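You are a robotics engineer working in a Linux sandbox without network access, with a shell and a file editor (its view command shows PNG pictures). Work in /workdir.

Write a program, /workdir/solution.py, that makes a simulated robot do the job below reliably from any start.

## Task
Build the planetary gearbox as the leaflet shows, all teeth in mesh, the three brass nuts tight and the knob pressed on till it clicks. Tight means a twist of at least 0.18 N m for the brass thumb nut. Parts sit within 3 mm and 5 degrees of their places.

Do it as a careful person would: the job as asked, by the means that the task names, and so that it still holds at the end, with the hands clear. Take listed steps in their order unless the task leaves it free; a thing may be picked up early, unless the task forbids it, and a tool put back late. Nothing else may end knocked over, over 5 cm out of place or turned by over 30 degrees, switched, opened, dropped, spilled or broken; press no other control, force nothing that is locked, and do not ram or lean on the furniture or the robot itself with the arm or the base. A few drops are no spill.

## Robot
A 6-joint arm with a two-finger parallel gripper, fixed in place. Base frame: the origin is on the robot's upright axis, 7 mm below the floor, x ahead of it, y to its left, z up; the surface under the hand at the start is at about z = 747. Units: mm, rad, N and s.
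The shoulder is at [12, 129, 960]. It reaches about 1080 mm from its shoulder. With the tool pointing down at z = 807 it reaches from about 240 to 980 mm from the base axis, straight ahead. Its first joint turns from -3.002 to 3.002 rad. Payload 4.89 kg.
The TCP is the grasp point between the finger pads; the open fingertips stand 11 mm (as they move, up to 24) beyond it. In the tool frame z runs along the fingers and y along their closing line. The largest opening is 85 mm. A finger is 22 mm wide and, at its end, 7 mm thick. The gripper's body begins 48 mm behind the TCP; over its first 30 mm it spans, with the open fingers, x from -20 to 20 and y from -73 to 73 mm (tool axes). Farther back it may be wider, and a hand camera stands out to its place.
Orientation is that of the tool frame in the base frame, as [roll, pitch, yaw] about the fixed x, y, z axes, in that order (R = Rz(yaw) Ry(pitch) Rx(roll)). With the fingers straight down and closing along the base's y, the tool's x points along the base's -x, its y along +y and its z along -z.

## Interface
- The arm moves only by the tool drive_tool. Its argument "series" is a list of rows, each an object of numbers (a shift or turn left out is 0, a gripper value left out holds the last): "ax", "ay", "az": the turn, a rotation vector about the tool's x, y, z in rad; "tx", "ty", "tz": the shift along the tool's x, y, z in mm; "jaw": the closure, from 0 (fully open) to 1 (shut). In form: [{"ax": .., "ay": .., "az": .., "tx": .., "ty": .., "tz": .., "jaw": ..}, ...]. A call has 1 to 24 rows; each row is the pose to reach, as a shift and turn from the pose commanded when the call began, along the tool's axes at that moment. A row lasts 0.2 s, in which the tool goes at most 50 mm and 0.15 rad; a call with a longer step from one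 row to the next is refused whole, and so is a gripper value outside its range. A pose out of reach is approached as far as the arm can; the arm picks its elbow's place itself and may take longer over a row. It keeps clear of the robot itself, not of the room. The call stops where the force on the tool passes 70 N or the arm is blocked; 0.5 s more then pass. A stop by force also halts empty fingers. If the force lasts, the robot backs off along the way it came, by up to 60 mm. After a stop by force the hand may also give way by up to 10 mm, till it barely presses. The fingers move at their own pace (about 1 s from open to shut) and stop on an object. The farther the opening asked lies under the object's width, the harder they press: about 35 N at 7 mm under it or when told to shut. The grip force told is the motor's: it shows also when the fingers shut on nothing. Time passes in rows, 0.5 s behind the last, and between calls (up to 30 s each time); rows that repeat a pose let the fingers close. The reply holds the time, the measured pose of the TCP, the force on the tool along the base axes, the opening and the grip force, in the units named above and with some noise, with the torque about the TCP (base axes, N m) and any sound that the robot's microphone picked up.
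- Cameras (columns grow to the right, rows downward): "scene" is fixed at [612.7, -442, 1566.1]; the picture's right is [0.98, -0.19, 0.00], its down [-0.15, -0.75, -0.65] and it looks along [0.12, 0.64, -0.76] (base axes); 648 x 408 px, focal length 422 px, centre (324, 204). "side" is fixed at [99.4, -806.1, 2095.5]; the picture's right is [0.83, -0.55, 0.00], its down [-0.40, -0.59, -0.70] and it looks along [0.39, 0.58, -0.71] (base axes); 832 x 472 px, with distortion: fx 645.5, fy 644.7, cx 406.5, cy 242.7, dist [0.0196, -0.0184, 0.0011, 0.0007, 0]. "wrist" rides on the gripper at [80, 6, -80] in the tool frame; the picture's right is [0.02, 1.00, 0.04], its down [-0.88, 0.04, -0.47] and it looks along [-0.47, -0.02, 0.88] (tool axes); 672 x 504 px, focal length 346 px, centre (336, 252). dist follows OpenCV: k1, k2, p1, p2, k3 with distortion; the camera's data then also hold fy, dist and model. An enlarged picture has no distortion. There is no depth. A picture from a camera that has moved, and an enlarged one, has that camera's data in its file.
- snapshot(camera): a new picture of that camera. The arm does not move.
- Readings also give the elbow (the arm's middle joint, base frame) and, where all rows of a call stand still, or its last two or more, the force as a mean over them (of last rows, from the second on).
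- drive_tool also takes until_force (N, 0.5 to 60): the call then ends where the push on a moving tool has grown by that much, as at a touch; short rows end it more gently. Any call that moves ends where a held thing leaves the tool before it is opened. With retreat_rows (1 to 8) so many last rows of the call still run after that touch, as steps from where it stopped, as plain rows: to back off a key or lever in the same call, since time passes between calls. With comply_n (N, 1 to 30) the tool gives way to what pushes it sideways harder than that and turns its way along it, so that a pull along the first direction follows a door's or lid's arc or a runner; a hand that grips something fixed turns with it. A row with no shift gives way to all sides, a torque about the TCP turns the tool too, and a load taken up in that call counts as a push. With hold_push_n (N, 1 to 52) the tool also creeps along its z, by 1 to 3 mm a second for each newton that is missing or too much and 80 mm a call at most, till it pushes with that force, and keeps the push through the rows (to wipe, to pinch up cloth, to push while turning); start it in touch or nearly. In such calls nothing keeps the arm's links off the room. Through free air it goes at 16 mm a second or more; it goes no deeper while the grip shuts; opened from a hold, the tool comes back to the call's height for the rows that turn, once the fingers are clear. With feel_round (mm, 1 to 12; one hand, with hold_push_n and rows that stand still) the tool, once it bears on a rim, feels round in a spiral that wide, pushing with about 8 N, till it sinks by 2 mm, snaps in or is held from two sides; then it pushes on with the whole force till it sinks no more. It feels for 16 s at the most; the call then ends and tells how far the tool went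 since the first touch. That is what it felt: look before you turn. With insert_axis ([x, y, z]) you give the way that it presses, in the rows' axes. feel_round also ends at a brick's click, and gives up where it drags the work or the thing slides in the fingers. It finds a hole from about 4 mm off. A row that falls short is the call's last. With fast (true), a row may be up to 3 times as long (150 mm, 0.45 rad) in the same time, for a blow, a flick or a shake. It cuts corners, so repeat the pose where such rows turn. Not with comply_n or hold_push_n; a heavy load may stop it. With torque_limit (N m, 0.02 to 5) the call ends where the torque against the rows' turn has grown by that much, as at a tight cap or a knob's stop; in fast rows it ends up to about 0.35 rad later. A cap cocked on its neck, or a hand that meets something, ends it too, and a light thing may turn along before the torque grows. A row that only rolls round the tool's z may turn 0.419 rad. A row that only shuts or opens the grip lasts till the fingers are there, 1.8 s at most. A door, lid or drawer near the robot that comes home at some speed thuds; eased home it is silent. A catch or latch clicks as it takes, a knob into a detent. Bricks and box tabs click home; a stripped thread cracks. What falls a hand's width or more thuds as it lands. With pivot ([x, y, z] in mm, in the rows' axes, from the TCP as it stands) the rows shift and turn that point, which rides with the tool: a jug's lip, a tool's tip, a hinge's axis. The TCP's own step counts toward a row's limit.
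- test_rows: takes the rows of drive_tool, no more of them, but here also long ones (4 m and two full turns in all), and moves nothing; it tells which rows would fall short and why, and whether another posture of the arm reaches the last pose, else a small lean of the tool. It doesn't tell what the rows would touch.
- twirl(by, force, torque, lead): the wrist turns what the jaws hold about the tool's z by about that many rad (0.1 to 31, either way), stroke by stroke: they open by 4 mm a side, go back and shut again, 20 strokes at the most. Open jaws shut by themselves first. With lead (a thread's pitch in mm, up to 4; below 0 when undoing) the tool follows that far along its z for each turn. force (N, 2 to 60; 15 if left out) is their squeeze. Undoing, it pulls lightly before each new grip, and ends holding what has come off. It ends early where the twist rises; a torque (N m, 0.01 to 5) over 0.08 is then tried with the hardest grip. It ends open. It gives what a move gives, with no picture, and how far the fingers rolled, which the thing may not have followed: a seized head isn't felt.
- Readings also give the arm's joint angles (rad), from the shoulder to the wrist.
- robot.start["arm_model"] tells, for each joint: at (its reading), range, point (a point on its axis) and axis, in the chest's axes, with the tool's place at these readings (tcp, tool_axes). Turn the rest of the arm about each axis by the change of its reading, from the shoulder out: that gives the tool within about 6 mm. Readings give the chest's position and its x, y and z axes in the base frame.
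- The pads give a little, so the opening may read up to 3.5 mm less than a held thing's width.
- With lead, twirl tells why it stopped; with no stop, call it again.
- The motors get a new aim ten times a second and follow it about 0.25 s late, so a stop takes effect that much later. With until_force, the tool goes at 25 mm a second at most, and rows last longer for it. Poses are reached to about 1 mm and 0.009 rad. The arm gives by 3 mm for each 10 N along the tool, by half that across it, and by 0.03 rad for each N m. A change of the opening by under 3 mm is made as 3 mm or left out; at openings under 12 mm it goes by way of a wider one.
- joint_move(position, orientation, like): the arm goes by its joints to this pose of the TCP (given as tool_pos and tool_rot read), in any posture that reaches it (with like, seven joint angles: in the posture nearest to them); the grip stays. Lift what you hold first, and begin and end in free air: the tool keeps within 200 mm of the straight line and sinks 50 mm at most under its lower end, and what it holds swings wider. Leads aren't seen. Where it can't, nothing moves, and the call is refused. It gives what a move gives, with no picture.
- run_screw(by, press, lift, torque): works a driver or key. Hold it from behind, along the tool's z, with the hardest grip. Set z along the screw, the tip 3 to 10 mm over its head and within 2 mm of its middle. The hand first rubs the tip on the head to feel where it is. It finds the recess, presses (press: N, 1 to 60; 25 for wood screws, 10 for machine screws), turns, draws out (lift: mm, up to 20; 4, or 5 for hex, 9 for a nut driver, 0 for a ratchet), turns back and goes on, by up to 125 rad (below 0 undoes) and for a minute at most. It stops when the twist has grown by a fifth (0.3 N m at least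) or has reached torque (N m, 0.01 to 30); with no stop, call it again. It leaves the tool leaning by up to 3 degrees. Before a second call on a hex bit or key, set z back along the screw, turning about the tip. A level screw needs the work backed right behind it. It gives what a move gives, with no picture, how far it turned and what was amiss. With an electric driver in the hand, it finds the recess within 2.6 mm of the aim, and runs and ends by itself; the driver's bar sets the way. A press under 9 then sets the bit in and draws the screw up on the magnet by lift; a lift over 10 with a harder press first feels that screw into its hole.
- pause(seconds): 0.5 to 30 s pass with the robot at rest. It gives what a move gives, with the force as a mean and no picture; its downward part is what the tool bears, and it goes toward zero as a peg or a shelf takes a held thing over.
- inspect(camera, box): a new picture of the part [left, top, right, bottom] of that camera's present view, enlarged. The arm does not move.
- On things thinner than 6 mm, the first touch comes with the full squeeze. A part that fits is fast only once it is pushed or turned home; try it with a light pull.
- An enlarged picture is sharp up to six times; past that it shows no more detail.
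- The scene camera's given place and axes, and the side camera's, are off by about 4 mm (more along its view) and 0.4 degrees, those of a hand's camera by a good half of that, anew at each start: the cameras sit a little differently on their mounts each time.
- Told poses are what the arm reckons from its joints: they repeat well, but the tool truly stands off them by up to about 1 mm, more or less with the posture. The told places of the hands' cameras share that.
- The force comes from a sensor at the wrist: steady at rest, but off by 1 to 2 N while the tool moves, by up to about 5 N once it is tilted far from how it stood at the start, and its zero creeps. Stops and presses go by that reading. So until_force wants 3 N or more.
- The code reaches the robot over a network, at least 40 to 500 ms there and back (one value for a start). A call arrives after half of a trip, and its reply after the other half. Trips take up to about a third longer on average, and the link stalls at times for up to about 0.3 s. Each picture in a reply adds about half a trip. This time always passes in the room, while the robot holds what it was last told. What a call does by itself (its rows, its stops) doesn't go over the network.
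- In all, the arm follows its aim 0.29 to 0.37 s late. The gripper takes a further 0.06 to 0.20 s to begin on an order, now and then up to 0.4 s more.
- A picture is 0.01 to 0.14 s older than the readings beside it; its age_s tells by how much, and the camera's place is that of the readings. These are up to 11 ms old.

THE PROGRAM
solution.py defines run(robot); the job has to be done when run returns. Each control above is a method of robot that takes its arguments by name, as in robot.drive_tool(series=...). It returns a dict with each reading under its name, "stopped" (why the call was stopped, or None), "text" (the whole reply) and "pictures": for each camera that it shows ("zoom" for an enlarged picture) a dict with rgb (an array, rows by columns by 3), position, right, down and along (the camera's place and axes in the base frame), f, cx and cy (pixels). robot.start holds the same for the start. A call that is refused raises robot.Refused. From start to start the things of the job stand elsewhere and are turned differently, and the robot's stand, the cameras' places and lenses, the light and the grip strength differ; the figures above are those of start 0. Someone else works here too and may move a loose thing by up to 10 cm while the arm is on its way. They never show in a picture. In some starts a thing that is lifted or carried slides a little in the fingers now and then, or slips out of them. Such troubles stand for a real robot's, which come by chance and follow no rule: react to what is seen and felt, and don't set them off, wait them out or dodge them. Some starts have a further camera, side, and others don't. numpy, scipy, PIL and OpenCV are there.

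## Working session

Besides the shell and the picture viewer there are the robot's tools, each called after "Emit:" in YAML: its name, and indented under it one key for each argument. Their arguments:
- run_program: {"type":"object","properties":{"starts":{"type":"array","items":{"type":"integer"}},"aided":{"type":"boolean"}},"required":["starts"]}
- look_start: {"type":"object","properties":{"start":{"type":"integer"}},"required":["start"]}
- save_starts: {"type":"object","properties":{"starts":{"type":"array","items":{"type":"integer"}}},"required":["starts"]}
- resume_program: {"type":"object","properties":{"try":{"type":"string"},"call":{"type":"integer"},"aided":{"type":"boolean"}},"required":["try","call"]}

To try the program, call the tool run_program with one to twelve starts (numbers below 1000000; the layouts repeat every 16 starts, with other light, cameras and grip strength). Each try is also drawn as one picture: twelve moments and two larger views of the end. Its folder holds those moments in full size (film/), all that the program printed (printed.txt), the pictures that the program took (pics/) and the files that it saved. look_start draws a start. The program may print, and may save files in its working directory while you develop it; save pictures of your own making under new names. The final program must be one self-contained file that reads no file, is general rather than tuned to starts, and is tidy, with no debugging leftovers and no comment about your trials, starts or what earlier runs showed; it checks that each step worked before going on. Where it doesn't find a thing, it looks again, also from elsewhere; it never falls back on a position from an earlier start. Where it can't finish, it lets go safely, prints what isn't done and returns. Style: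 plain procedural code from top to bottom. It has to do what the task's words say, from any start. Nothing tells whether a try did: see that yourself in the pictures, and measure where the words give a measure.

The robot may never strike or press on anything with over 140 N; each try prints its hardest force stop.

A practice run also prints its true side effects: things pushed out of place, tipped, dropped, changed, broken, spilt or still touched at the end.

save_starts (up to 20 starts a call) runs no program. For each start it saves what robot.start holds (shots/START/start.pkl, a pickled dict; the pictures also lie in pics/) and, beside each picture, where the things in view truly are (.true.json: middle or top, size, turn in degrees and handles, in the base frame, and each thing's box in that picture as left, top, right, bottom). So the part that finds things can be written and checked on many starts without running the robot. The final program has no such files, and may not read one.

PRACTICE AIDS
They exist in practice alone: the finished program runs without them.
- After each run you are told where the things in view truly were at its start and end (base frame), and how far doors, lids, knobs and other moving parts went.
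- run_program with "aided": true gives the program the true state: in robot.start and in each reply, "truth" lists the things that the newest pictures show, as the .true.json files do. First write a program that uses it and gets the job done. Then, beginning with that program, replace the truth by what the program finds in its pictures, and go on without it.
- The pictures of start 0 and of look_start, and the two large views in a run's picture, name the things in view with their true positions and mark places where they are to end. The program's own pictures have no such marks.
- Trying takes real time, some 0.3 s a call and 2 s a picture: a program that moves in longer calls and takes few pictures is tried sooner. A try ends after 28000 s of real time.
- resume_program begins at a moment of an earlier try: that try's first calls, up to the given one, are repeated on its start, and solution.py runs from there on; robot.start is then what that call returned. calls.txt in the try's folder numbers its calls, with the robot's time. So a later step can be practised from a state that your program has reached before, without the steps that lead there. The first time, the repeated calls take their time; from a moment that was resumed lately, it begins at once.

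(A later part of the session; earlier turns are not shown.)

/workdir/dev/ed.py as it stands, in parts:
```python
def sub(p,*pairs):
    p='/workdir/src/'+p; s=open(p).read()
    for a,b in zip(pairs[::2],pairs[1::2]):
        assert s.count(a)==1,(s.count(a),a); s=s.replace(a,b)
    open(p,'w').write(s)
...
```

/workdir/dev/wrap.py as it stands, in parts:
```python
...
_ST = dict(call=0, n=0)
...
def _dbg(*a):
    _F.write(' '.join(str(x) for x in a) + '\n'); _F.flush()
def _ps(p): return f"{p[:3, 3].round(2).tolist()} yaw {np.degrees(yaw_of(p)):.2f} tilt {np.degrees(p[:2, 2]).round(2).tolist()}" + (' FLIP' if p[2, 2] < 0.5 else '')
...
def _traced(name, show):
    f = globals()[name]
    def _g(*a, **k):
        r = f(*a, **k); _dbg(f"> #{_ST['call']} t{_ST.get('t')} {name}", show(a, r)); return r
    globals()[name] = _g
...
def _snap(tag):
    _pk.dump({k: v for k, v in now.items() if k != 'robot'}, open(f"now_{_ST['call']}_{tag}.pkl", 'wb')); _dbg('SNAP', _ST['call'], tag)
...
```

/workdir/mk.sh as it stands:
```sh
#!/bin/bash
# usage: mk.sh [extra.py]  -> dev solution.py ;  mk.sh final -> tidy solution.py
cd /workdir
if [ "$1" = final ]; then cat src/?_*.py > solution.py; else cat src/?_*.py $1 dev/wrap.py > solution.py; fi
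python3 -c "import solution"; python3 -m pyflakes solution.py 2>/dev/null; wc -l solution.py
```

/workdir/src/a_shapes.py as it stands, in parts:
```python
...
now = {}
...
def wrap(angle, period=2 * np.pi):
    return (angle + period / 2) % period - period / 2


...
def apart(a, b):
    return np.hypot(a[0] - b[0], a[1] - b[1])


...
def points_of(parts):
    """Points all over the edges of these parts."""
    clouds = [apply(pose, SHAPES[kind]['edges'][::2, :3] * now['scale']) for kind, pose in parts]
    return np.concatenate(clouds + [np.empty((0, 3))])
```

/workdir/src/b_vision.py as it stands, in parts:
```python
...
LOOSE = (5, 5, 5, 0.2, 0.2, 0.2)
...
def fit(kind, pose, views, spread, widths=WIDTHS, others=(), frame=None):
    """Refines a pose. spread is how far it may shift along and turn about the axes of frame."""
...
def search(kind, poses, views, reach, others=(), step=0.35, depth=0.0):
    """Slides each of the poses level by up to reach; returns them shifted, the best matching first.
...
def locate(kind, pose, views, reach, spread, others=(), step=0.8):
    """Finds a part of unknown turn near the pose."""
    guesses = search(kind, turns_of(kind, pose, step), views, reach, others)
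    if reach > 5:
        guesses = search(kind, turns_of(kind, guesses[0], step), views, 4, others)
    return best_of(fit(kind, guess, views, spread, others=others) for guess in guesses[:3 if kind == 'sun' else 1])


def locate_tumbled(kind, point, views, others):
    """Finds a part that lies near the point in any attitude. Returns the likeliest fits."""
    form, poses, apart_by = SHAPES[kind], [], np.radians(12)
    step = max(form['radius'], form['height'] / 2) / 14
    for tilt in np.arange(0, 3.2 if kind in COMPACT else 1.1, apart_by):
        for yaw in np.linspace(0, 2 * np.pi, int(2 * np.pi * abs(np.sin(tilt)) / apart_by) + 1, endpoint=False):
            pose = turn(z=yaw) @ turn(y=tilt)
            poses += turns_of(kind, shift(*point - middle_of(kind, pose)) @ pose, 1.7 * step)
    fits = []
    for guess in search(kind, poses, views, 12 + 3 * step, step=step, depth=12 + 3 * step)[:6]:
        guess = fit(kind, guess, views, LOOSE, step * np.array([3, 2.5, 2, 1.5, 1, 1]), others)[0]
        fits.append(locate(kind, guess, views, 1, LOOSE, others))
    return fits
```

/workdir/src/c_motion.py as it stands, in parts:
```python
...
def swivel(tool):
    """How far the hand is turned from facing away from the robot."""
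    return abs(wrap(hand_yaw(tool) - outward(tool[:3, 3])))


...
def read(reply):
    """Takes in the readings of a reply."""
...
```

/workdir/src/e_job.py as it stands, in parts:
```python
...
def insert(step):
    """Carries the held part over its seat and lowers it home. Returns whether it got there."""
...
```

```bash
cd /workdir && cat src/e_job.py; cat dev/wrap.py dev/summ.py dev/t.sh
```

```text
# ---------------------------------------------------------------- picking parts up

# Where each kind is gripped: the width there, the height of the middle of the contact, how far the
# fingertips reach past it, its place ahead of and to the left of the part's axis, and the turn
# from one such grip to the next.
GRIPS = {
    'ring': dict(width=16.5, level=10.5, depth=4.0, ahead=0, left=67.8, turn=2 * np.pi / TEETH['ring']),
    'sun': dict(width=12.0, level=31.0, depth=6.0, ahead=0, left=0, turn=np.pi / 12),
    'planet': dict(width=22.0, level=17.5, depth=3.5, ahead=0, left=0, turn=np.pi / 12),
    'carrier': dict(width=20.0, level=5.0, depth=3.2, ahead=30, left=0, turn=2 * np.pi / 3),
    'nut': dict(width=25.4, level=11.0, depth=4.5, ahead=0, left=0, turn=np.pi / 12),
    'bush': dict(width=26.0, level=11.0, depth=3.5, ahead=4, left=0, turn=np.pi / 12),
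    'knob': dict(width=38.0, level=20.0, depth=6.0, ahead=0, left=0, turn=np.pi / 3),
}
# A second place to grip a part that has fallen.
SPARE_GRIPS = {
    'sun': dict(width=22.0, level=17.0, depth=4.0),
    'planet': dict(width=50.0, level=6.0, depth=5.5),
    'nut': dict(width=14.4, level=2.5, depth=2.4),
    'bush': dict(width=18.1, level=2.2, depth=2.0),
    'knob': dict(width=22.1, level=6.0, depth=5.0),
}
# How much wider than a part the fingers open for it.
SLACK = 8.0
# How far the hand can lean near the bench, with its camera above and below.
LEAN_BACK, LEAN_AHEAD = np.radians(56), np.radians(41)
UPRIGHT = np.radians(14)


def standing_lean(hold):
    """The lean of the hand at which a part held like this stands upright."""
    return np.arctan2(-hold[0, 2], -hold[2, 2])


def grips(kind, pose, any_way):
    """The tool poses that grip the part, each with its width and how awkward it is: square to the
    part as it is mounted, or any way that serves to move it and turn it upright."""
    fallen = any_way and kind in COMPACT and (tilt_of(pose) > 0.05 or pose[2, 3] > now['bench'] + 3)
    places = [GRIPS[kind]] + ([dict(GRIPS[kind], **SPARE_GRIPS[kind])] if fallen else [])
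    offsets = [(a, d) for a in (0, -4, 4, -7, 7) for d in (0, 3, -1.5, -3, -4.5)] if any_way else [(0, 0), (-4, 0), (4, 0)]
    for rank, grip in enumerate(places):
        width, level, depth, ahead, left = (now['scale'] * grip[key] for key in ('width', 'level', 'depth', 'ahead', 'left'))
        for spin in np.arange(0, 2 * np.pi - 0.01, np.pi / 18 if fallen else grip['turn']):
            frame = pose @ turn(z=spin) @ shift(0 if fallen else ahead, left, level)
            for lean in np.radians(np.arange(-180, 180, 4)) if any_way else (0.0,):
                tool = frame @ turn(y=-lean) @ DOWN
                slant = np.arctan2(-tool[2, 0], -tool[2, 2])
                if abs(tool[2, 1]) > 0.5 or abs(slant) > LEAN_AHEAD or swivel(tool) > 2.1:
                    continue
                left_over = abs(lean - np.clip(lean, -LEAN_BACK, LEAN_AHEAD))
                awkward = 1.2 * swivel(tool) ** 2 + 4 * abs(slant) + 8 * abs(tool[2, 1]) + 12 * max(left_over, 0.2) + 2 * rank
                for aside, deeper in offsets:
                    if depth + deeper > -0.3 * depth:
                        cost = awkward + 0.5 * abs(aside) - (0.2 if deeper > 0 else 0.8) * deeper
                        yield tool @ shift(aside, 0, depth + deeper - fingertip(width)), width, cost


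def best_grip(part, any_way):
    """The grip with the most room round it that the arm can reach, as (tool, width), or None."""
    own = points_of([part])
    around = points_of([thing for thing in beside(part[1][:3, 3], 260 if any_way else 200) if thing is not part])
    best, best_score = None, -np.inf
    for tool, width, awkward in sorted(grips(*part, any_way), key=lambda grip: grip[2]):
        if 6 - awkward <= best_score:
            break
        if not reachable(shift(z=35) @ tool, 4) or lowest(tool, width) < own[:, 2].min() + 0.6:
            continue
        if any_way and gaps(tool, width + 4, own).min() < 0.7:
            continue
        room = gaps(tool, width + SLACK, around).min(initial=6)
        score = room + 10 * min(room - 0.7, 0) - awkward
        if room > (-2 if any_way else -0.5) and score > best_score:
            best, best_score = (tool, width), score
    return best


def check_hold():
    """Measures how the part sits in the fingers. One picture tells little about its distance, so
    the part is taken to sit as deep as before unless it has plainly slid."""
    if not now['held']:
        return False
    kind, hold = now['held']
    views, others = [look_at(kind, now['tool'] @ hold, 8)], list(now['built'].values())
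    pose, frame = now['tool'] @ hold, now['tool'] @ shift(z=20)
    seen, matched = fit(kind, pose, views, (1, 1, 0.15, 0.003, 0.006, 0.1), others=others, frame=frame)
    change = inverse(pose) @ seen
    if matched > 0.7 and np.linalg.norm(change[:3, 3]) < 0.9:
        seen = pose @ shift(*0.7 * change[:3, 3]) @ turn(*rotvec(change))
    else:
        for sunk, tipped in (0, 0), (4, 0), (8, 0), (2, 0.2), (2, -0.2), (2, 0.45), (2, -0.45):
            guess = frame @ shift(z=sunk) @ turn(y=tipped) @ inverse(frame) @ pose
            guess = search(kind, turns_of(kind, guess) if kind in COMPACT else [guess], views, 8, others)[0]
            other, score = fit(kind, guess, views, (4, 1, 4, 0.01, 0.2, 0.2), (3, 2.5, 2) + WIDTHS, others, frame)
            if score > matched + 0.04:
                seen, matched = other, score
    if matched > MATCH:
        now['held'] = kind, inverse(now['tool']) @ seen
    return matched > MATCH


def pick(part, tool, width):
    """Grips the part and lifts it off. A last look from just above tells whether it is still there."""
    kind, pose = part
    up = unit([0, 0, 1] - tool[2, 1] * tool[:3, 1])
    above = shift(*up / up[2] * (points_of([part])[:, 2].max() + 5 - lowest(tool, width)))
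    if travel(within_reach(above @ tool, 2), width + SLACK):
        return
    others = [thing for thing in beside(pose[:3, 3]) if thing is not part]
    seen, matched = fit(kind, pose, [look_at(kind, pose, 6)], LYING, others=others)
    if matched < 0.45:
        return
    tool = shift(*middle_of(kind, seen) - middle_of(kind, pose)) @ tool
    go(within_reach(above @ tool, 2), rest=0)
    if go(tool, step=5, until_force=7) and now['tool'][2, 3] > tool[2, 3] + 2.5:
        return
    set_fingers(0)
    if abs(now['opening'] - width) > 4.5:
        set_fingers(max(now['opening'] + 5, width + SLACK))
        return
    forget(part)
    now.update(held=(kind, inverse(now['tool']) @ seen), gripped_at=now['opening'])
    go(within_reach(shift(z=20) @ now['aim'], 3), step=10, rest=0)


def put_down():
    """Sets the held part on a free place of the bench, as nearly upright as the hand can turn it."""
    kind, hold = now['held']
    lean = np.clip(standing_lean(hold), -LEAN_BACK, LEAN_AHEAD)
    around, base, best, best_score = points_of(things())[::3], now['base'][:3, 3], None, -np.inf
    for site in [a + share * (b - a) for a in now['sites'] for b in now['sites'] for share in (0.25, 0.5)]:
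        tool = hand(site, outward(site), lean)
        tool = shift(*(site - middle_of(kind, tool @ hold))[:2], site[2] - lowest(tool, now['opening'], now['held'])) @ tool
        room = min(np.hypot(*(around - site).T[:2]).min() - SHAPES[kind]['radius'], 3 * gaps(tool, 60, around).min(), 55)
        beyond = apart(apply(tool, [0, 0, -150]), now['shoulder']) - apart(base, now['shoulder'])
        beyond = max(beyond - 30, apart(site, now['shoulder']) - apart(base, now['shoulder']), 0)
        score = room - 0.5 * beyond - 100 * (not reachable(tool, 30)) - 0.03 * (apart(site, now['tool'][:3, 3]) + apart(site, base))
        if score > best_score:
            best, best_score = tool, score
    travel(shift(z=14) @ best)
    if now['held']:
        go(shift(z=-4) @ best, step=3, rest=0, until_force=5)
        now['loose'].append((kind, standing(middle_of(kind, now['tool'] @ hold), yaw_of(now['tool'] @ hold))))
        now['held'] = None
        set_fingers(now['opening'] + 12)
        withdraw()


def fetch(part):
    """Picks the part up; returns whether it is held fit for mounting. One that is out of straight
    reach or has fallen over is gripped as it comes, to be put down on a better place."""
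    square = best_grip(part, False) if tilt_of(part[1]) < 2 * UPRIGHT else None
    grip = square or best_grip(part, True)
    if grip:
        pick(part, *grip)
    return check_hold() and bool(square) and held_square()


def held_square():
    return tilt_of(DOWN @ now['held'][1]) < UPRIGHT


def recover():
    """Empties the hand after a setback, looks for whatever has gone astray and checks the work."""
    if now['held']:
        put_down()
    let_go()
    if missing():
        find_missing(np.r_[now['tool'][:2, 3], now['bench']])
    hover(now['base'][:3, 3], 145 if missing() else 110)
    if check_base():
        measure_gears()
        return True
    return bool(measure_base())


# ---------------------------------------------------------------- building

STEPS = [('ring', 0), ('sun', 0), ('planet', 0), ('planet', 1), ('planet', 2), ('carrier', 0),
         ('nut', 0), ('nut', 1), ('nut', 2), ('bush', 0), ('knob', 0)]
# For each kind: the level of its seat, how far above that it meets its post or rim, how near to
# the seat it gets by just being lowered, and the turn from one way it fits to the next.
SEATS = {
    'ring': dict(level=FLOOR, meets=4.0, home=2.0, turn=np.pi / 24),
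    'sun': dict(level=FLOOR, meets=10.6, home=2.0, turn=2 * np.pi / TEETH['sun']),
    'planet': dict(level=FLOOR, meets=41.7, home=2.0, turn=2 * np.pi / TEETH['planet']),
    'carrier': dict(level=SHOULDER, meets=18.7, home=2.0, turn=2 * np.pi / 3),
    'nut': dict(level=SHOULDER + 8, meets=10.7, home=8.8, turn=np.pi / 12),
    'bush': dict(level=SHOULDER + 2.95, meets=25.0, home=2.0, turn=np.pi / 12),
    'knob': dict(level=FLOOR + 40.55, meets=10.4, home=4.0, turn=np.pi / 3),
}
# The twist that the nuts are given, and the least that counts as tight, in N m.
NUT_TORQUE, TIGHT = 0.26, 0.19


def stud_direction(number):
    return yaw_of(now['base']) + 2 * np.pi * number / 3


def tooth_phase(kind, number):
    """The phase, over one tooth, that the ring or the sun asks of the planet on this stud."""
    sense = 1 if kind == 'ring' else -1
    return wrap(sense * TEETH[kind] * (yaw_of(now['built'][kind, 0][1]) - stud_direction(number)))


def seat(step):
    """The pose in which the part of this step belongs; gears are turned so that their teeth mesh."""
    kind, number = step
    spin = 0.0
    if kind == 'sun':
        spin = -tooth_phase('ring', 0) / TEETH['sun']
    elif kind == 'planet':
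        ring, sun = tooth_phase('ring', number), tooth_phase('sun', number)
        spin = (ring + wrap(sun - ring) / 2) / TEETH['planet']
    elif kind == 'knob':
        spin = yaw_of(now['built']['sun', 0][1]) - stud_direction(0)
    place = now['scale'] * np.array([STUD_CIRCLE if kind in ('planet', 'nut') else 0, 0, SEATS[kind]['level']])
    return now['base'] @ turn(z=2 * np.pi * number / 3) @ shift(*place) @ turn(z=spin)


def best_seat(step, like=None):
    """Of all the ways the held part fits, the one that leaves the fingers the most room, or the one
    nearest to the pose like."""
    poses = [seat(step) @ turn(z=spin) for spin in np.arange(0, 2 * np.pi - 0.01, SEATS[step[0]]['turn'])]
    if like is not None:
        return min(poses, key=lambda pose: abs(wrap(yaw_of(pose) - yaw_of(like))))
    around = points_of(now['built'].values())

    def cost(pose):
        tool = pose @ inverse(now['held'][1])
        crowded = np.log(np.exp(-gaps(tool, now['opening'] + 5, around)).sum() + 0.05)
        return crowded + swivel(tool) ** 2 + 100 * max(0, swivel(tool) - 1.6)

    return min(poses, key=cost)


def height_over(pose):
    return (now['tool'] @ now['held'][1])[2, 3] - pose[2, 3] if now['held'] else np.inf


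def press(tool, force):
    """Lowers the tool toward a pose, and past it, till it meets this force."""
    go(shift(z=-2 - 0.5 * force) @ tool, step=3 if force < 20 else 2, rest=0, until_force=force)


def wiggle(tool, radius, rock):
    """Keeps a light push on the held part while it circles and rocks a little about its axis."""
    level = at_height(tool, now['aim'][2, 3])
    axis = shift(*(level @ now['held'][1])[:3, 3])
    rock *= min(1, 22 / SHAPES[now['held'][0]]['radius'])
    poses = [shift(*radius * heading(a)) @ axis @ turn(z=rock * np.sin(1.5 * a)) @ inverse(axis) @ level
             for a in np.linspace(0, 4 * np.pi, 20)]
    drive(poses + [level] * 3, hold_push_n=7)


def insert(step):
    """Carries the held part over its seat and lowers it home. Returns whether it got there."""
    kind = step[0]
    goal, above = best_seat(step), shift(z=(SEATS[kind]['meets'] + 4.5) * now['scale'])
    home = SEATS[kind]['home'] * now['scale']
    tool = above @ goal @ inverse(now['held'][1])
    travel(at_height(tool, max(tool[2, 3], safe_height(tool))))
    for _ in range(4):
        if not (now['held'] and check_base() and check_hold() and held_square()):
            return False
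        goal = best_seat(step, now['tool'] @ now['held'][1])
        tool = goal @ inverse(now['held'][1])
        go(above @ tool, step=5, until_force=8)
        if now['held']:
            settle(above @ tool, now['held'][1][:3, 3])
        if now['held']:
            press(tool, 6)
        for size in (0.7, 1.0, 1.7):
            threaded = height_over(goal) < (SEATS[kind]['meets'] - 2) * now['scale']
            if now['held'] and height_over(goal) > home:
                wiggle(tool, min(size, 1.0) if threaded else size, 0.045 * size)
        if height_over(goal) <= home:
            return True
        if now['held']:
            go(above @ tool, step=4, until_force=12)
    return False


def tighten(step, pose):
    """Runs the nut at pose down its stud, gripped afresh on the stud's axis, till the twist rises."""
    grip = GRIPS['nut']
    point = np.r_[seat(step)[:2, 3], pose[2, 3] + grip['level'] - grip['depth'] + fingertip(grip['width'])]
    if now['held']:
        now['held'] = None
        set_fingers(now['opening'] + 6)
    else:
        across = outward(point) + wrap(stud_direction(step[1]) - outward(point), np.pi)
        travel(hand(point + [0, 0, 14], across), grip['width'] * now['scale'] + 6)
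    tool = hand(point, hand_yaw(now['aim']))
    go(tool, step=3, until_force=10)
    settle(tool)
    for _ in range(6):
        reply = read(now['robot'].twirl(by=31, force=15, torque=NUT_TORQUE, lead=1.0))
        now['aim'] = now['tool']
        if reply['stopped']:
            slipped_at = re.search(r'([0-9.]+) N m', reply['stopped'])
            if 'rose to the torque' in reply['stopped'] or slipped_at and float(slipped_at[1]) >= TIGHT:
                return True
    return False


def press_knob(step):
    """Lets go of the knob and presses on its top with the shut fingertips till it clicks."""
    let_go()
    top = apply(seat(step), [0, 0, SHAPES['knob']['height'] * now['scale'] + fingertip(0)])
    tool = hand(top, outward(top))
    travel(shift(z=14) @ tool)
    set_fingers(0)
    for force in (30, 45, 60, 60):
        if not now['clicked']:
            press(tool, force)
    go(shift(z=14) @ tool, step=6)
    return now['clicked']


def check_work(step, pose):
    """Looks the work over. The part just let go at pose counts as built if it sits in its seat."""
    kind, goal = step[0], seat(step)
    hover(goal[:3, 3], 110)
    pose = shift(*goal[:3, 3]) @ turn(z=yaw_of(pose))
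    pose, matched = locate(kind, pose, [look_at(kind, pose, 6)], 1, SEATED, list(now['built'].values()))
    if matched < MATCH or np.linalg.norm((pose - goal)[:3, 3]) > 2:
        note(kind, pose)
        return False
    now['built'][step] = kind, pose
    if kind in ('sun', 'planet'):
        measure_gears()
    if kind == 'bush':
        sun = now['built']['sun', 0][1]
        views = [look(apply(sun, [0, 0, 47 * now['scale']]), 10)]
        hexagons = (fit('sun', sun @ turn(z=spin), views, SEATED, others=mounted(('sun', 0))) for spin in (0, np.pi / 6))
        now['built']['sun', 0] = 'sun', best_of(hexagons)[0]
    return True


def on_seat(step, pose):
    """Whether a loose part already sits where lowering it would bring it."""
    x, y, z = (pose - seat(step))[:3, 3]
    return np.hypot(x, y) < 2 and z < SEATS[step[0]]['home'] * now['scale'] and tilt_of(pose) < 0.12


def mount(step):
    """Does one step of the leaflet, starting it afresh after a setback. Returns whether it is done."""
    kind, now['clicked'] = step[0], False
    for _ in range(12):
        part = find(kind)
        if part is None:
            return False
        if on_seat(step, part[1]) or fetch(part) and insert(step):
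            forget(part)
            pose = now['tool'] @ now['held'][1] if now['held'] else part[1]
            fast = tighten(step, pose) if kind == 'nut' else press_knob(step) if kind == 'knob' else True
            let_go()
            if check_work(step, pose):
                return fast
        if not recover():
            return False
    return False


def run(robot):
    left = list(STEPS)
    try:
        if get_bearings(robot):
            while left and mount(left[0]):
                left.pop(0)
        if now['held']:
            put_down()
        withdraw()
        go(within_reach(shift(z=60) @ now['aim']), step=30)
    except robot.Refused as refusal:
        print('The robot refused a move:', refusal)
    if left:
        print('Not done:', ', '.join(f'{kind} {number + 1}' if COUNTS[kind] > 1 else kind for kind, number in left))
    else:
        print('The gearbox is built: teeth in mesh, nuts tight, knob clicked on.')


# ======== development wrapper ========
import pickle as _pk, time as _tm, sys as _sys
_LOG = []; _T0 = _tm.time()
_ST = dict(call=0, n=0)
class _Rob:
    def __init__(s, r): s.r = r; s.start = r.start; s.Refused = r.Refused
    def __getattr__(s, name):
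        f = getattr(s.r, name)
        def g(**kw):
            r = f(**kw); _ST['call'] += 1; _ST['t'] = r.get('time', _ST.get('t'))
            if 'tool_pos' in r:
                ex = [l for l in r['text'].split('\n') if l.split(':')[0] not in ('time', 'tool_pos', 'tool_rot', 'contact_force', 'moment', 'opening', 'grip_force', 'joint angles', 'elbow', 'chest position', 'chest axes', "joints allow a turn about the tool's z of")]
                fr = _sys._getframe(1); nm = []
                while fr and len(nm) < 4: nm.append(fr.f_code.co_name); fr = fr.f_back
                line = f"#{_ST['call']} t{r['time']} {name[:5]} {'<'.join(nm[1:])} {r['tool_pos']} F{r['contact_force']} M{r['moment']} op{r['opening']} g{r['grip_force']} { {k: v for k, v in kw.items() if k != 'series'} or ''} {' | '.join(ex)}"
                _F.write(line + '\n'); _F.flush()
            if 'truth' in r and r['truth']: _ST['truth'] = r['truth']
            return r
        return g
def _dbg(*a):
    _F.write(' '.join(str(x) for x in a) + '\n'); _F.flush()
def _ps(p): return f"{p[:3, 3].round(2).tolist()} yaw {np.degrees(yaw_of(p)):.2f} tilt {np.degrees(p[:2, 2]).round(2).tolist()}" + (' FLIP' if p[2, 2] < 0.5 else '')
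_from_hand = from_hand
def from_hand(*a, **k):
    v = _from_hand(*a, **k); v['n'] = _ST['call']
    _LOG.append(('view', dict({k: x for k, x in v.items() if k not in ('rgb', 'tones')}, png=cv2.imencode('.png', v['rgb'])[1])))
    return v
def _who(n=3):
    fr = _sys._getframe(2); nm = []
    while fr and len(nm) < n:
        if fr.f_code.co_name[0] not in '<_' and fr.f_code.co_name != 'locate': nm.append(fr.f_code.co_name)
        fr = fr.f_back
    return nm
_fit = fit
def fit(kind, pose, views, spread, *a, **k):
    p, m = _fit(kind, pose, views, spread, *a, **k)
    _dbg(f"  fit[{len(_LOG)}]", kind, _who()[0], [v['n'] for v in views], _ps(p), 'd', (p - pose)[:3, 3].round(2).tolist(), f'm={m:.2f}')
    _LOG.append(('fit', kind, pose, [v['n'] for v in views], spread, a, k, p, m, now['scale'], _who()[0]))
    return p, m
def _traced(name, show):
    f = globals()[name]
    def _g(*a, **k):
        r = f(*a, **k); _dbg(f"> #{_ST['call']} t{_ST.get('t')} {name}", show(a, r)); return r
    globals()[name] = _g
def _hs(): return now['held'] and f"{now['held'][0]} {_ps(DOWN @ now['held'][1])} op {now['opening']}"
_traced('calibrate', lambda a, r: (r, round(now['scale'], 4), round(now['bench'], 2), now['camera_error'][:3, 3], rotvec(now['camera_error'])))
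_traced('find_missing', lambda a, r: (a, missing()))
_traced('recognise', lambda a, r: (a[0], a[1].round(), len(a[2]), r is not None and _ps(r)))
_traced('find', lambda a, r: r and (r[0], _ps(r[1])))
_traced('measure_base', lambda a, r: r and _ps(now['base']))
_traced('best_grip', lambda a, r: (a[1], r and (f'swivel {swivel(r[0]):.2f} lean {np.degrees(tilt_of(r[0] @ DOWN)):.0f} spare {spare_reach(r[0]):.0f}')))
_traced('pick', lambda a, r: _hs())
_traced('check_hold', lambda a, r: (r, _hs()))
_traced('put_down', lambda a, r: now['tool'][:3, 3])
_traced('recover', lambda a, r: '')
_traced('press', lambda a, r: (a[1], (now['tool'] - a[0])[:3, 3].round(2), now['clicked']))
_traced('wiggle', lambda a, r: (a[1], (now['tool'] - a[0])[:3, 3].round(2)))
_traced('insert', lambda a, r: (a, r))
_traced('tighten', lambda a, r: r)
_traced('check_work', lambda a, r: (r, r and _ps(inverse(seat(a[0])) @ now['built'][a[0]][1])))
_traced('mount', lambda a, r: (a, r, _snap(a[0][0] + str(a[0][1]))))
_traced('get_bearings', lambda a, r: (r, _snap('start')))
_print = print
def print(*a):
    _print(*a); _dbg('PRINT', *a)
def _snap(tag):
    _pk.dump({k: v for k, v in now.items() if k != 'robot'}, open(f"now_{_ST['call']}_{tag}.pkl", 'wb')); _dbg('SNAP', _ST['call'], tag)
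_SAVE = False
_run = run
def run(robot):
    global _F
    _F = open('trace.txt', 'w'); np.set_printoptions(suppress=True, precision=3, linewidth=200)
    try:
        _run(_Rob(robot))
    finally:
        _pk.dump(_LOG, open('log.pkl', 'wb')); _dbg('cpu', _tm.process_time(), 'wall', _T0, _tm.time() - _T0)
import sys,re,glob,collections
for d in sorted(sum([glob.glob(f'/workdir/runs/{a}*') for a in sys.argv[1:]],[])):
    L=open(d+'/trace.txt').read().split('\n'); ev=[]; low=collections.defaultdict(list)
    for l in L:
        l=l.replace('np.float64','').replace('array','')
        w=l.split()
        if l.startswith('>'):
            n,name,rest=w[1],w[3],' '.join(w[4:]).replace(', ',',')
            if name=='calibrate': ev.append('cal'+rest[:58].replace('(','').replace(')',''))
            elif name=='find_missing' and not rest.startswith('((),[])'): ev.append(f'{n} search{rest[rest.rfind("["):]}')
            elif name in('find','pick','best_grip') and rest=='None': ev.append(f'{n} {name} None')
            elif name in('check_hold','check_work') and rest.startswith('(False'): ev.append(f'{n} {name} F')
            elif name in('measure_base','tighten') and rest=='False': ev.append(f'{n} {name} F')
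            elif name=='insert' and 'False' in rest: ev.append(f'{n} insert F')
            elif name=='put_down': ev.append(f'{n} put_down')
            elif name=='wiggle': ev.append(f'{n} wiggle{rest}')
            elif name=='press' and not rest.startswith('(6,'): ev.append(f'{n} press{rest}')
            elif name=='find':
                t=[float(x) for x in re.search(r'tilt \[(.*?)\]',rest).group(1).split(',')]
                if max(map(abs,t))>3 or 'FLIP' in rest: ev.append(f'{n} tilted{t}'+('FLIP' if 'FLIP' in rest else ''))
            elif name=='mount': ev.append('<'+rest.split("'")[1][:2]+('>' if 'True' in rest else ' FAILED>'))
        elif l.startswith('#'):
            if 'left the tool' in l: ev.append(f'{w[0]} DROP@{w[3]}')
            elif 'stopped' in l and 'as much as was asked' not in l and 'rose to the torque' not in l: ev.append(f'{w[0]} {w[3]} '+l[l.index('stopped'):][:90])
            elif 'short' in l or 'reach' in l: ev.append(f'{w[0]} '+l[-150:])
            if 'heard' in l: ev.append(f'{w[0]} '+l[l.index('heard'):].split('|')[0].strip())
        elif l.startswith('  fit'):
            if w[2] in('check_base','pick','check_work','find'): low[w[2]].append((float(w[-1][2:]),w[1],w[0][3:]))
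        elif l.startswith('cpu'): ev.append(f'cpu {float(w[1]):.0f} start {float(w[3])%1e5:.0f} wall {float(w[4]):.0f}')
    print(d.split('/')[-1],'; '.join(ev).replace('>; <',' '))
    print('    min',{k:min([x for x in v if x[1]!='sun'] or v) for k,v in low.items()})
#!/bin/bash
# t.sh run from to [width]
awk -v a=$2 -v b=$3 '/^#/{n=substr($1,2)+0} /^> #/{n=substr($2,2)+0} n>=a&&n<=b' /workdir/runs/$1/trace.txt | sed -f /workdir/dev/short.sed | sed 's/array//g; s/np.float64//g; s/<_g//g; s/ drive / /; s/ M\[[^]]*\]//' | cut -c1-${4:-160}
```

```bash
cd /workdir && cat tmp/gs.py tmp/idt.py dev/ed.py dev/collect.py tmp/gr.py dev/log.py
```

```text
import sys,time; sys.path.insert(0,'dev')
from samples import *
from multiprocessing import Pool
S=samples(); R=pickle.load(open('tmp/sample_poses.pkl','rb'))
def one(i):
    s=S[i]; now.update(s['now']); pose,m=R[i]; t0=time.time(); part=(s['kind'],pose)
    views=[pic(v) for v in s['close']]
    lr=looks_right(s['kind'],pose,views); sa=something_at(s['kind'],middle_of(*part),views[2])
    if s['truth']['tilt']<2 and len(s['wide'])<2: return '' if lr and sa else f'{i} {lr} {sa}'
    sq=best_grip(part,False) if tilt_of(pose)<2*UPRIGHT else None
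    g=sq or best_grip(part,True)
    out=f"{i}{s['kind']}{'W' if len(s['wide'])>1 else ''}{s['truth']['tilt']:.0f} {'' if lr and sa else (lr,sa)}"
    if g:
        hold=inverse(g[0])@pose; lean=standing_lean(hold); around=points_of(beside(pose[:3,3],260))
        out+=f"{'sq' if sq else ''} w{g[1]:.0f} left{np.degrees(abs(lean-np.clip(lean,-LEAN_BACK,LEAN_AHEAD))):.0f} roll{g[0][2,1]:.1f} room{gaps(g[0],g[1]+SLACK,around).min(initial=6):.1f}"
    else: out+='NONE'
    return out+f' {time.time()-t0:.0f}s;'
print(' '.join(x for x in Pool(2).map(one,[i for i in range(len(S)) if i not in (5,20,38,44,45)],1) if x))
import sys,time; sys.path.insert(0,'dev')
from samples import *
from multiprocessing import Pool
cv2.setNumThreads(1)
S=samples()
def one(i):
    s=S[i]; now.update(s['now']); rng=np.random.default_rng(i); c=np.array(s['truth']['centre']); t0=time.time()
    views=[pic(v) for v in s['close']]; p=c+rng.uniform(-8,8,3)
    fits=locate_tumbled(s['kind'],p,views,beside(p))
    k=int(np.argmax([f[1] for f in fits])); pose,m=fits[k]
    pts=points_of([(s['kind'],pose)]); e=min(np.linalg.norm(middle_of(s['kind'],pose)-c),np.linalg.norm((pts.min(0)+pts.max(0))/2-c)); dt=np.degrees(tilt_of(pose))-s['truth']['tilt']
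    ok=(e<4 or s['kind']=='carrier' and e<12) and abs(dt)<4
    return f"{i}{s['kind'][:2]}{s['truth']['tilt']:.0f}:{m:.2f}"+(f"/k{k}" if m-fits[0][1]>.1 else '')+('' if ok else f" BAD(e{e:.0f},dt{dt:.0f})"),time.time()-t0,pose,m
idx=[int(a) for a in sys.argv[1:]] or range(len(S))
R=Pool(2).map(one,idx,1)
print('  '.join(r[0] for r in R)); print('time',np.percentile([r[1] for r in R],[50,100]))
if not sys.argv[1:]: pickle.dump([r[2:] for r in R],open('tmp/sample_poses.pkl','wb'))
def sub(p,*pairs):
    p='/workdir/src/'+p; s=open(p).read()
    for a,b in zip(pairs[::2],pairs[1::2]):
        assert s.count(a)==1,(s.count(a),a); s=s.replace(a,b)
    open(p,'w').write(s)
def func(p,name,text):
    import re
    p='/workdir/src/'+p; s=open(p).read(); a=s.index('\ndef '+name+'(')+1
    m=re.search(r'\n\n\n',s[a:]); b=a+m.start()+1 if m else len(s)
    open(p,'w').write(s[:a]+text.lstrip('\n')+s[b:] if text else s[:a]+s[b+2:])


_BASES = {0: [782, 184], 1: [812, 226], 2: [771, 107], 3: [631, 152], 4: [606, -25], 5: [676, 144], 6: [748, 210], 7: [733, 73], 8: [700, 155], 9: [811, 17], 10: [768, 119], 11: [676, 265], 12: [848, 64], 13: [733, 172], 14: [680, 28], 15: [773, 65]}
_NAMES = {'gearbox base': 'base', 'ring gear': 'ring', 'sun gear': 'sun', 'planet gear': 'planet', 'planet carrier': 'carrier', 'shaft bush': 'bush', 'brass thumb nut': 'nut', 'drive knob': 'knob'}
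def _stray(kind):
    known = [middle_of(*t) for t in things() if t[0] == kind] + _GONE
    c = [t for t in _ST.get('truth', []) if _NAMES.get(t['name']) == kind and all(np.linalg.norm(np.array(t['centre']) - k) > 9 for k in known)]
    return c[0] if c else None
_GONE = []
def tighten(step): return True
def run(robot):
    get_bearings(robot)
    layout = min(_BASES, key=lambda s: apart(_BASES[s], now['base'][:3, 3]))
    rng = np.random.default_rng(int(now['bench'] * 1000))
    stage = {2: 0, 3: 0, 4: 1, 5: 1, 6: 3, 7: 4, 9: 5, 10: 5, 11: 6, 13: 6, 14: 6, 15: 7}[layout]
    for step in STEPS[:stage]:
        if not mount(step): return
    onwork = [STEPS[stage]] + ([] if STEPS[stage][0] in ('ring', 'carrier') else [('bush', 0), ('knob', 0)] if stage >= 6 else [('nut', 0)])
    for step in STEPS[stage:]:
        kind = step[0]
        if not fetch(kind): continue
        base = now['base'][:3, 3]
        if step in onwork:
            at = base + rng.uniform(5, 70) * heading(rng.uniform(0, 6.28))
        else:
            at = now['tool'][:3, 3] + unit(base - now['tool'][:3, 3]) * 25
        tool = shift(*(at - (now['tool'] @ now['held'][1])[:3, 3])[:2]) @ now['aim']
        if step not in onwork and kind in TUMBLES:
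            tool = hand(tool[:3, 3], outward(at) + rng.uniform(-1.3, 1.3), rng.uniform(0.5, 1.1))
        tool = within_reach(at_height(tool, safe_height(tool) + (25 if _GONE and step in onwork else 0)))
        travel(tool)
        now['held'] = None
        set_fingers(now['opening'] + 25)
        go(within_reach(at_height(now['aim'], now['bench'] + 170)))
        hover(at * [1, 1, 0] + [0, 0, now['bench']], 300); whole_view()
        t = _stray(kind)
        COUNTS[kind] -= 1
        if not t:
            _dbg('LOST', kind); continue
        point = np.array(t['centre']); wide, close = [_ST['call']], []
        for swivelled in (1.1, -1.1, 0):
            hover(base if on_work(point) else point, 150, swivelled)
            if on_work(point): wide.append(look(middle_of('base', now['base']), 80 + SHAPES[kind]['radius'])['n'])
            close.append(look(point + rng.normal(0, 3, 3), SHAPES[kind]['radius'] + 22)['n'])
        t = _stray(kind) or t
        _LOG.append(('sample', kind, wide, close, t, _pk.dumps({k: v for k, v in now.items() if k not in ('robot', 'camera')})))
        _dbg('SAMPLE', kind, on_work(point), t['centre'], t['tilt'])
        _GONE.append(np.array(t['centre']))
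import sys,time; sys.path.insert(0,'/workdir/dev')
from data import *
G=src('a_shapes','b_vision','c_motion','d_find','e_job'); globals().update(G)
import types
G['viewpoints']=lambda n: []
for s in range(16):
    st,T=load(s); get_bearings(types.SimpleNamespace(start=st)); k,b=kb(s); now.update(scale=k,bench=b)
    for t in T:
        if t['name'] in NAMES:
            kind=NAMES[t['name']]; now['loose'].append((kind,shift(*t['centre'][:2],b)@turn(z=np.radians(t['yaw']+90))@shift(-10 if kind=='carrier' else 0)))
    move_work([p for k_,p in now['loose'] if k_=='base'][0]); now['loose']=[t for t in now['loose'] if t[0]!='base']
    out=[];t0=time.time()
    for step in STEPS:
        kn=[t for t in now['loose'] if t[0]==step[0]]
        if kn:
            part=min(kn,key=lambda t:apart(t[1][:3,3],now['base'][:3,3]))
            g=best_grip(part,False); sq=g is not None; g=g or best_grip(part,True)
            room=g and gaps(g[0],g[1]+9,points_of([t for t in things() if t is not part])).min()
            if not sq or swivel(g[0])>1.1 or room<5: out.append(f"{step[0]} r{apart(part[1][:3,3],now['shoulder']):.0f} "+(f"sw{swivel(g[0]):.2f} lean{np.degrees(tilt_of(g[0]@DOWN)):.0f} spare{spare_reach(g[0]):.0f} room{room:.0f}" if g else 'NONE'))
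            forget(part)
        now['built'][step]=(step[0],seat(step))
    print(s,f'{time.time()-t0:.1f}s',out)
import sys; sys.path.insert(0,'/workdir/dev')
from data import *; from draw import *; from mont import mont
import types
G=src('a_shapes','b_vision','c_motion','d_find','e_job'); globals().update({k:v for k,v in G.items() if not k.startswith('__')})
np.set_printoptions(suppress=True,precision=2,linewidth=200)
def ps(p): return f"{p[:3, 3].round(2).tolist()} yaw {np.degrees(yaw_of(p)):.1f} tilt {np.degrees(tilt_of(p)):.1f}"
class Log:
    def __init__(s,run):
        s.run=run; s.L=pickle.load(open(f'/workdir/runs/{run}/log.pkl','rb')); s.V={e[1]['n']:e[1] for e in s.L if e[0]=='view'}
    def view(s,n):
        v=s.V[n]
        return tones(dict(v,rgb=cv2.imdecode(v['png'],1)))
    def state(s,call):
        fs=[(int(f.split('now_')[1].split('_')[0]),f) for f in glob.glob(f'/workdir/runs/{s.run}/now_*')]
        now.update(pickle.load(open(max([x for x in fs if x[0]<=call] or [min(fs)])[1],'rb')))
    def show(s,*idx,cols=3,scale=.7):
        ims=[]
        for i in idx:
            e=s.L[i]; now['scale']=e[9]
            oth=e[6].get('others',e[5][1] if len(e[5])>1 else ())
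            ims+=[draw(G,s.view(n),[(e[1],e[7])],oth) for n in e[3]]
        mont(ims,'/workdir/tmp/m.png',cols,scale)
    def pics(s,*ns,cols=3,scale=.7): mont([s.view(n)['rgb'] for n in ns],'/workdir/tmp/m.png',cols,scale)
```

```bash
cd /workdir && cat > tmp/e.py <<'E'
import sys; sys.path.insert(0,'dev')
from ed import *
sub('e_job.py',"""                awkward = 1.2 * swivel(tool) ** 2 + 4 * abs(slant) + 8 * abs(tool[2, 1]) + 12 * max(left_over, 0.2) + 2 * rank
""","""                awkward = 1.2 * swivel(tool) ** 2 + 4 * abs(slant) + 8 * abs(tool[2, 1]) + 2 * rank
                awkward += 10 * (1 + left_over) * max(left_over, 0.2)
""")
sub('b_vision.py',"""    for guess in search(kind, poses, views, 12 + 3 * step, step=step, depth=12 + 3 * step)[:6]:
        guess = fit(kind, guess, views, LOOSE, step * np.array([3, 2.5, 2, 1.5, 1, 1]), others)[0]
        fits.append(locate(kind, guess, views, 1, LOOSE, others))
""","""    for guess in search(kind, poses, views, 12 + 3 * step, step=step, depth=12 + 3 * step):
        if len(fits) < 6 and points_of([(kind, guess)])[:, 2].min() > now['bench'] - 3 - 2 * step:
            guess = fit(kind, guess, views, LOOSE, step * np.array([3, 2.5, 2, 1.5, 1, 1]), others)[0]
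            fits.append(locate(kind, guess, views, 1, LOOSE, others))
""")
E
python3 tmp/e.py && python3 tmp/idt.py 9 29 && time python3 tmp/gs.py && python3 tmp/gr.py
```

```text
9kn180:0.73  29bu180:0.82
time [23.54 40.93]
0ringW0 sq w16 left0 roll0.0 room6.0 0s; 3planet180  w47 left84 roll-0.0 room6.0 0s; 7nut90  w24 left11 roll0.0 room6.0 0s; 8bush180  w24 left84 roll-0.0 room6.0 1s; 9knob180 (False, np.True_)sq w36 left0 roll-0.0 room6.0 0s; 10ringW13 sq w15 left0 roll-0.1 room6.0 0s; 11sun113  w20 left16 roll-0.0 room6.0 0s; 16nut90  w23 left12 roll0.0 room6.0 0s; 18nut90  w23 left12 roll0.0 room6.0 0s; 19bush47  w24 left0 roll0.0 room6.0 1s; 21sunW113  w22 left32 roll0.2 room1.0 1s; 26nutW25 sq w26 left0 roll-0.0 room2.1 0s; 28nut180  w26 left84 roll0.0 room6.0 0s; 29bush180  w27 left84 roll0.0 room6.0 1s; 30knob59  w39 left0 roll-0.1 room6.0 0s; 31planetW180  w53 left84 roll0.0 room0.4 4s; 34nutW180  w15 left84 roll-0.0 room4.4 1s; 35nut90  w27 left11 roll0.1 room6.0 0s; 37bush45  w27 left0 roll0.0 room6.0 1s; 39planetW168  w49 left72 roll-0.0 room0.8 1s; 41nutW90  w25 left32 roll-0.2 room0.7 2s; 42nut48  w25 left0 roll0.0 room6.0 0s; 46carrier13  w19 left0 roll0.2 room6.0 0s; 47nut180  w24 left84 roll0.0 room6.0 0s; 49nut180  w24 left84 roll0.0 room6.0 1s; 50bush180  w25 left84 roll0.0 room6.0 1s; 51knob59  w36 left4 roll-0.0 room6.0 0s; 52carrierW3  w21 left3 roll-0.0 room-0.5 0s; 57knob90  w40 left11 roll-0.0 room6.0 0s; 58nutW148  w15 left95 roll-0.1 room3.9 2s; 59nut47  w26 left0 roll0.0 room6.0 0s; 61bushW139  w27 left48 roll-0.1 room-1.4 4s; 62knobW39  w39 left0 roll-0.3 room-1.8 7s; 63nutW0 sq w24 left0 roll-0.0 room6.0 0s; 64nut180  w24 left84 roll-0.0 room6.0 0s; 65nut47  w24 left0 roll0.0 room6.0 0s; 66bushW90  w25 left43 roll0.2 room0.9 2s; 67knobW180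  w21 left84 roll-0.0 room6.0 0s; 68nutW180  w14 left96 roll-0.0 room2.7 2s; 69nut180  w25 left84 roll0.0 room6.0 0s; 70nut72  w25 left12 roll0.0 room6.0 0s; 71bushW65  w26 left16 roll0.1 room-1.4 6s; 72knobW0 sq w38 left0 roll0.0 room6.0 0s;
0 0.2s ['planet r969 sw0.09 lean12 spare10 room54', 'nut r921 sw0.00 lean4 spare22 room205']
1 0.3s ['planet r1029 sw0.04 lean28 spare7 room84', 'carrier r911 sw1.97 lean0 spare27 room69', 'bush r1002 sw0.06 lean24 spare18 room186']
2 0.1s ['knob r978 sw0.18 lean16 spare14 room133']
3 0.0s []
4 0.0s []
5 0.0s []
6 0.0s []
7 0.0s []
8 0.1s ['knob r978 sw0.09 lean16 spare16 room127']
9 0.1s ['bush r993 sw0.02 lean20 spare13 room133']
10 0.0s []
11 0.0s []
12 0.5s ['planet r1045 sw0.23 lean32 spare5 room19', 'planet r1028 sw0.08 lean28 spare12 room105']
13 0.3s ['planet r1055 sw0.07 lean36 spare4 room66']
14 0.0s []
15 0.0s []
real	0m26.648s
user	0m42.992s
sys	0m2.751s
```

```bash
cd /workdir && grep -H "left the tool" runs/*/trace.txt | awk '{print $1,$2,$3,$4,$5,$6,$7}' | cut -c1-150; ls runs | tr '\n' ' '; df -h /workdir | tail -1
```

```text
runs/007_start14/trace.txt:#30 t45.7 drive go<travel<insert [572.7, 221.7, 846.0]
runs/009_start13/trace.txt:#246 t543.9 drive travel<insert<_g [755.6, 283.7, 840.6]
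runs/011_start52/trace.txt:#210 t541.3 drive travel<insert<_g [707.3, -11.0, 846.4]
runs/011_start53/trace.txt:#166 t256.8 drive travel<put_down<_g [647.7, 78.0, 866.6]
runs/011_start63/trace.txt:#117 t170.2 drive travel<insert<_g [788.1, 385.9, 849.4]
runs/012_start10/trace.txt:#162 t250.8 drive travel<insert<_g [678.5, -128.8, 857.9]
runs/012_start14/trace.txt:#53 t86.9 drive travel<insert<_g [569.7, 252.3, 842.3]
runs/012_start3/trace.txt:#69 t120.2 drive travel<run<run [771.3, 233.2, 856.9]
runs/012_start5/trace.txt:#273 t418.7 drive travel<run<run [446.4, 364.0, 854.7]
002_start0 004_start0 005_start0 006_start0 007_start14 008_start1 008_start10 008_start12 008_start13 008_start3 008_start9 009_start13 010_start32 010_start33 010_start34 010_start40 010_start41 010_start44 011_start49 011_start50 011_start51 011_start52 011_start53 011_start54 011_start55 011_start57 011_start58 011_start59 011_start62 011_start63 012_start10 012_start11 012_start13 012_start14 012_start15 012_start2 012_start3 012_start4 012_start5 012_start6 012_start7 012_start9 /dev/vda        252G  5.6G   76G   7% /
```

```bash
cd /workdir && python3 - <<'E'
p='dev/wrap.py'; s=open(p).read()
s=s.replace("""_traced('recognise', lambda a, r: (a[0], a[1].round(), len(a[2]), r is not None and _ps(r)))""","""_traced('recognise', lambda a, r: (a[0], a[1].round(), r is not None and _ps(r)))
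_traced('examine', lambda a, r: (a[0], a[1].round(), r is not None and _ps(r)))
_traced('spot_on_work', lambda a, r: (a[0], r))
_traced('on_seat', lambda a, r: r)
_traced('fetch', lambda a, r: r)
_traced('check_base', lambda a, r: (r, _ps(now['base'])))""")
s=s.replace("""_traced('measure_base', lambda a, r: r and _ps(now['base']))""","""_traced('measure_base', lambda a, r: bool(r) and _ps(now['base']))""")
s=s.replace("""_traced('recover', lambda a, r: '')""","""_traced('recover', lambda a, r: (r, _snap('recover')))""")
open(p,'w').write(s)
p='dev/summ.py'; s=open(p).read()
s=s.replace("""            elif name=='put_down'""","""            elif name=='examine': ev.append(f'{n} exam '+rest.split("'")[1][:2]+('F' if 'False' in rest else ''))
            elif name=='on_seat' and 'True' in rest: ev.append(f'{n} on_seat')
            elif name=='recover' and 'False' in rest: ev.append(f'{n} recover F')
            elif name=='check_base' and 'False' in rest: ev.append(f'{n} check_base F')
            elif name=='put_down'""")
s=s.replace("""        elif l.startswith('cpu')""","""        elif l.startswith('INJECT'): ev.append(l)
        elif l.startswith('cpu')""")
open(p,'w').write(s)
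E
cat > dev/inject.py <<'E'


_drive = drive
_INJ = dict(plan=None, count=0)
_pick0 = pick
def pick(part, tool, width):
    _pick0(part, tool, width)
    rng = _INJ.setdefault('rng', np.random.default_rng(int(now['bench'] * 1000)))
    _INJ['plan'] = None
    if now['held'] and rng.random() < 0.3 and _INJ['count'] < 4:
        _INJ['plan'] = rng.choice(['travel', 'go', 'settle', 'press'], p=[0.62, 0.15, 0.08, 0.15])
def drive(poses, opening=None, **options):
    fr = _sys._getframe(1); names = []
    while fr and len(names) < 4:
        names.append(fr.f_code.co_name); fr = fr.f_back
    if not (now.get('held') and _INJ['plan'] in names and 'pick' not in names):
        return _drive(poses, opening, **options)
    k = int(_INJ['rng'].integers(len(poses) // 3 if _INJ['plan'] == 'travel' else 0, len(poses)))
    if _INJ['plan'] == 'press': k //= 2
    stop = _drive(poses[:k], opening, **options)
    if stop or not now['held']:
        return stop
    _dbg('INJECT', _ST['call'], now['held'][0], _INJ['plan'], f'{k}/{len(poses)}', f"d{apart(now['tool'][:3, 3], now['base'][:3, 3]):.0f}")
    _INJ['plan'] = None; _INJ['count'] += 1
    jaw = 1 - (now['opening'] + 8) / 85
    read(now['robot'].drive_tool(series=[dict(jaw=jaw), {}, {}, dict(jaw=1.0), {}]))
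    now['held'], now['aim'] = None, now['tool']
    return 'the held thing left the tool'
E
grep -h "left the tool" runs/011_start52/trace.txt runs/012_start3/trace.txt | cut -c1-400; ./mk.sh dev/inject.py; rm -rf old/v3a; cp -r src old/v3a
```

```text
#210 t541.3 drive travel<insert<_g [707.3, -11.0, 846.4] F[0.5, -0.1, 0.5] M[0.01, 0.1, -0.02] op0.0 g39.8  stopped in row 5: the held thing left the tool; the commanded pose is now the measured one
#69 t120.2 drive travel<run<run [771.3, 233.2, 856.9] F[0.6, 0.7, 0.9] M[-0.01, 0.19, 0.08] op0.0 g32.0  stopped in row 12: the held thing left the tool; the commanded pose is now the measured one
1524 solution.py
```

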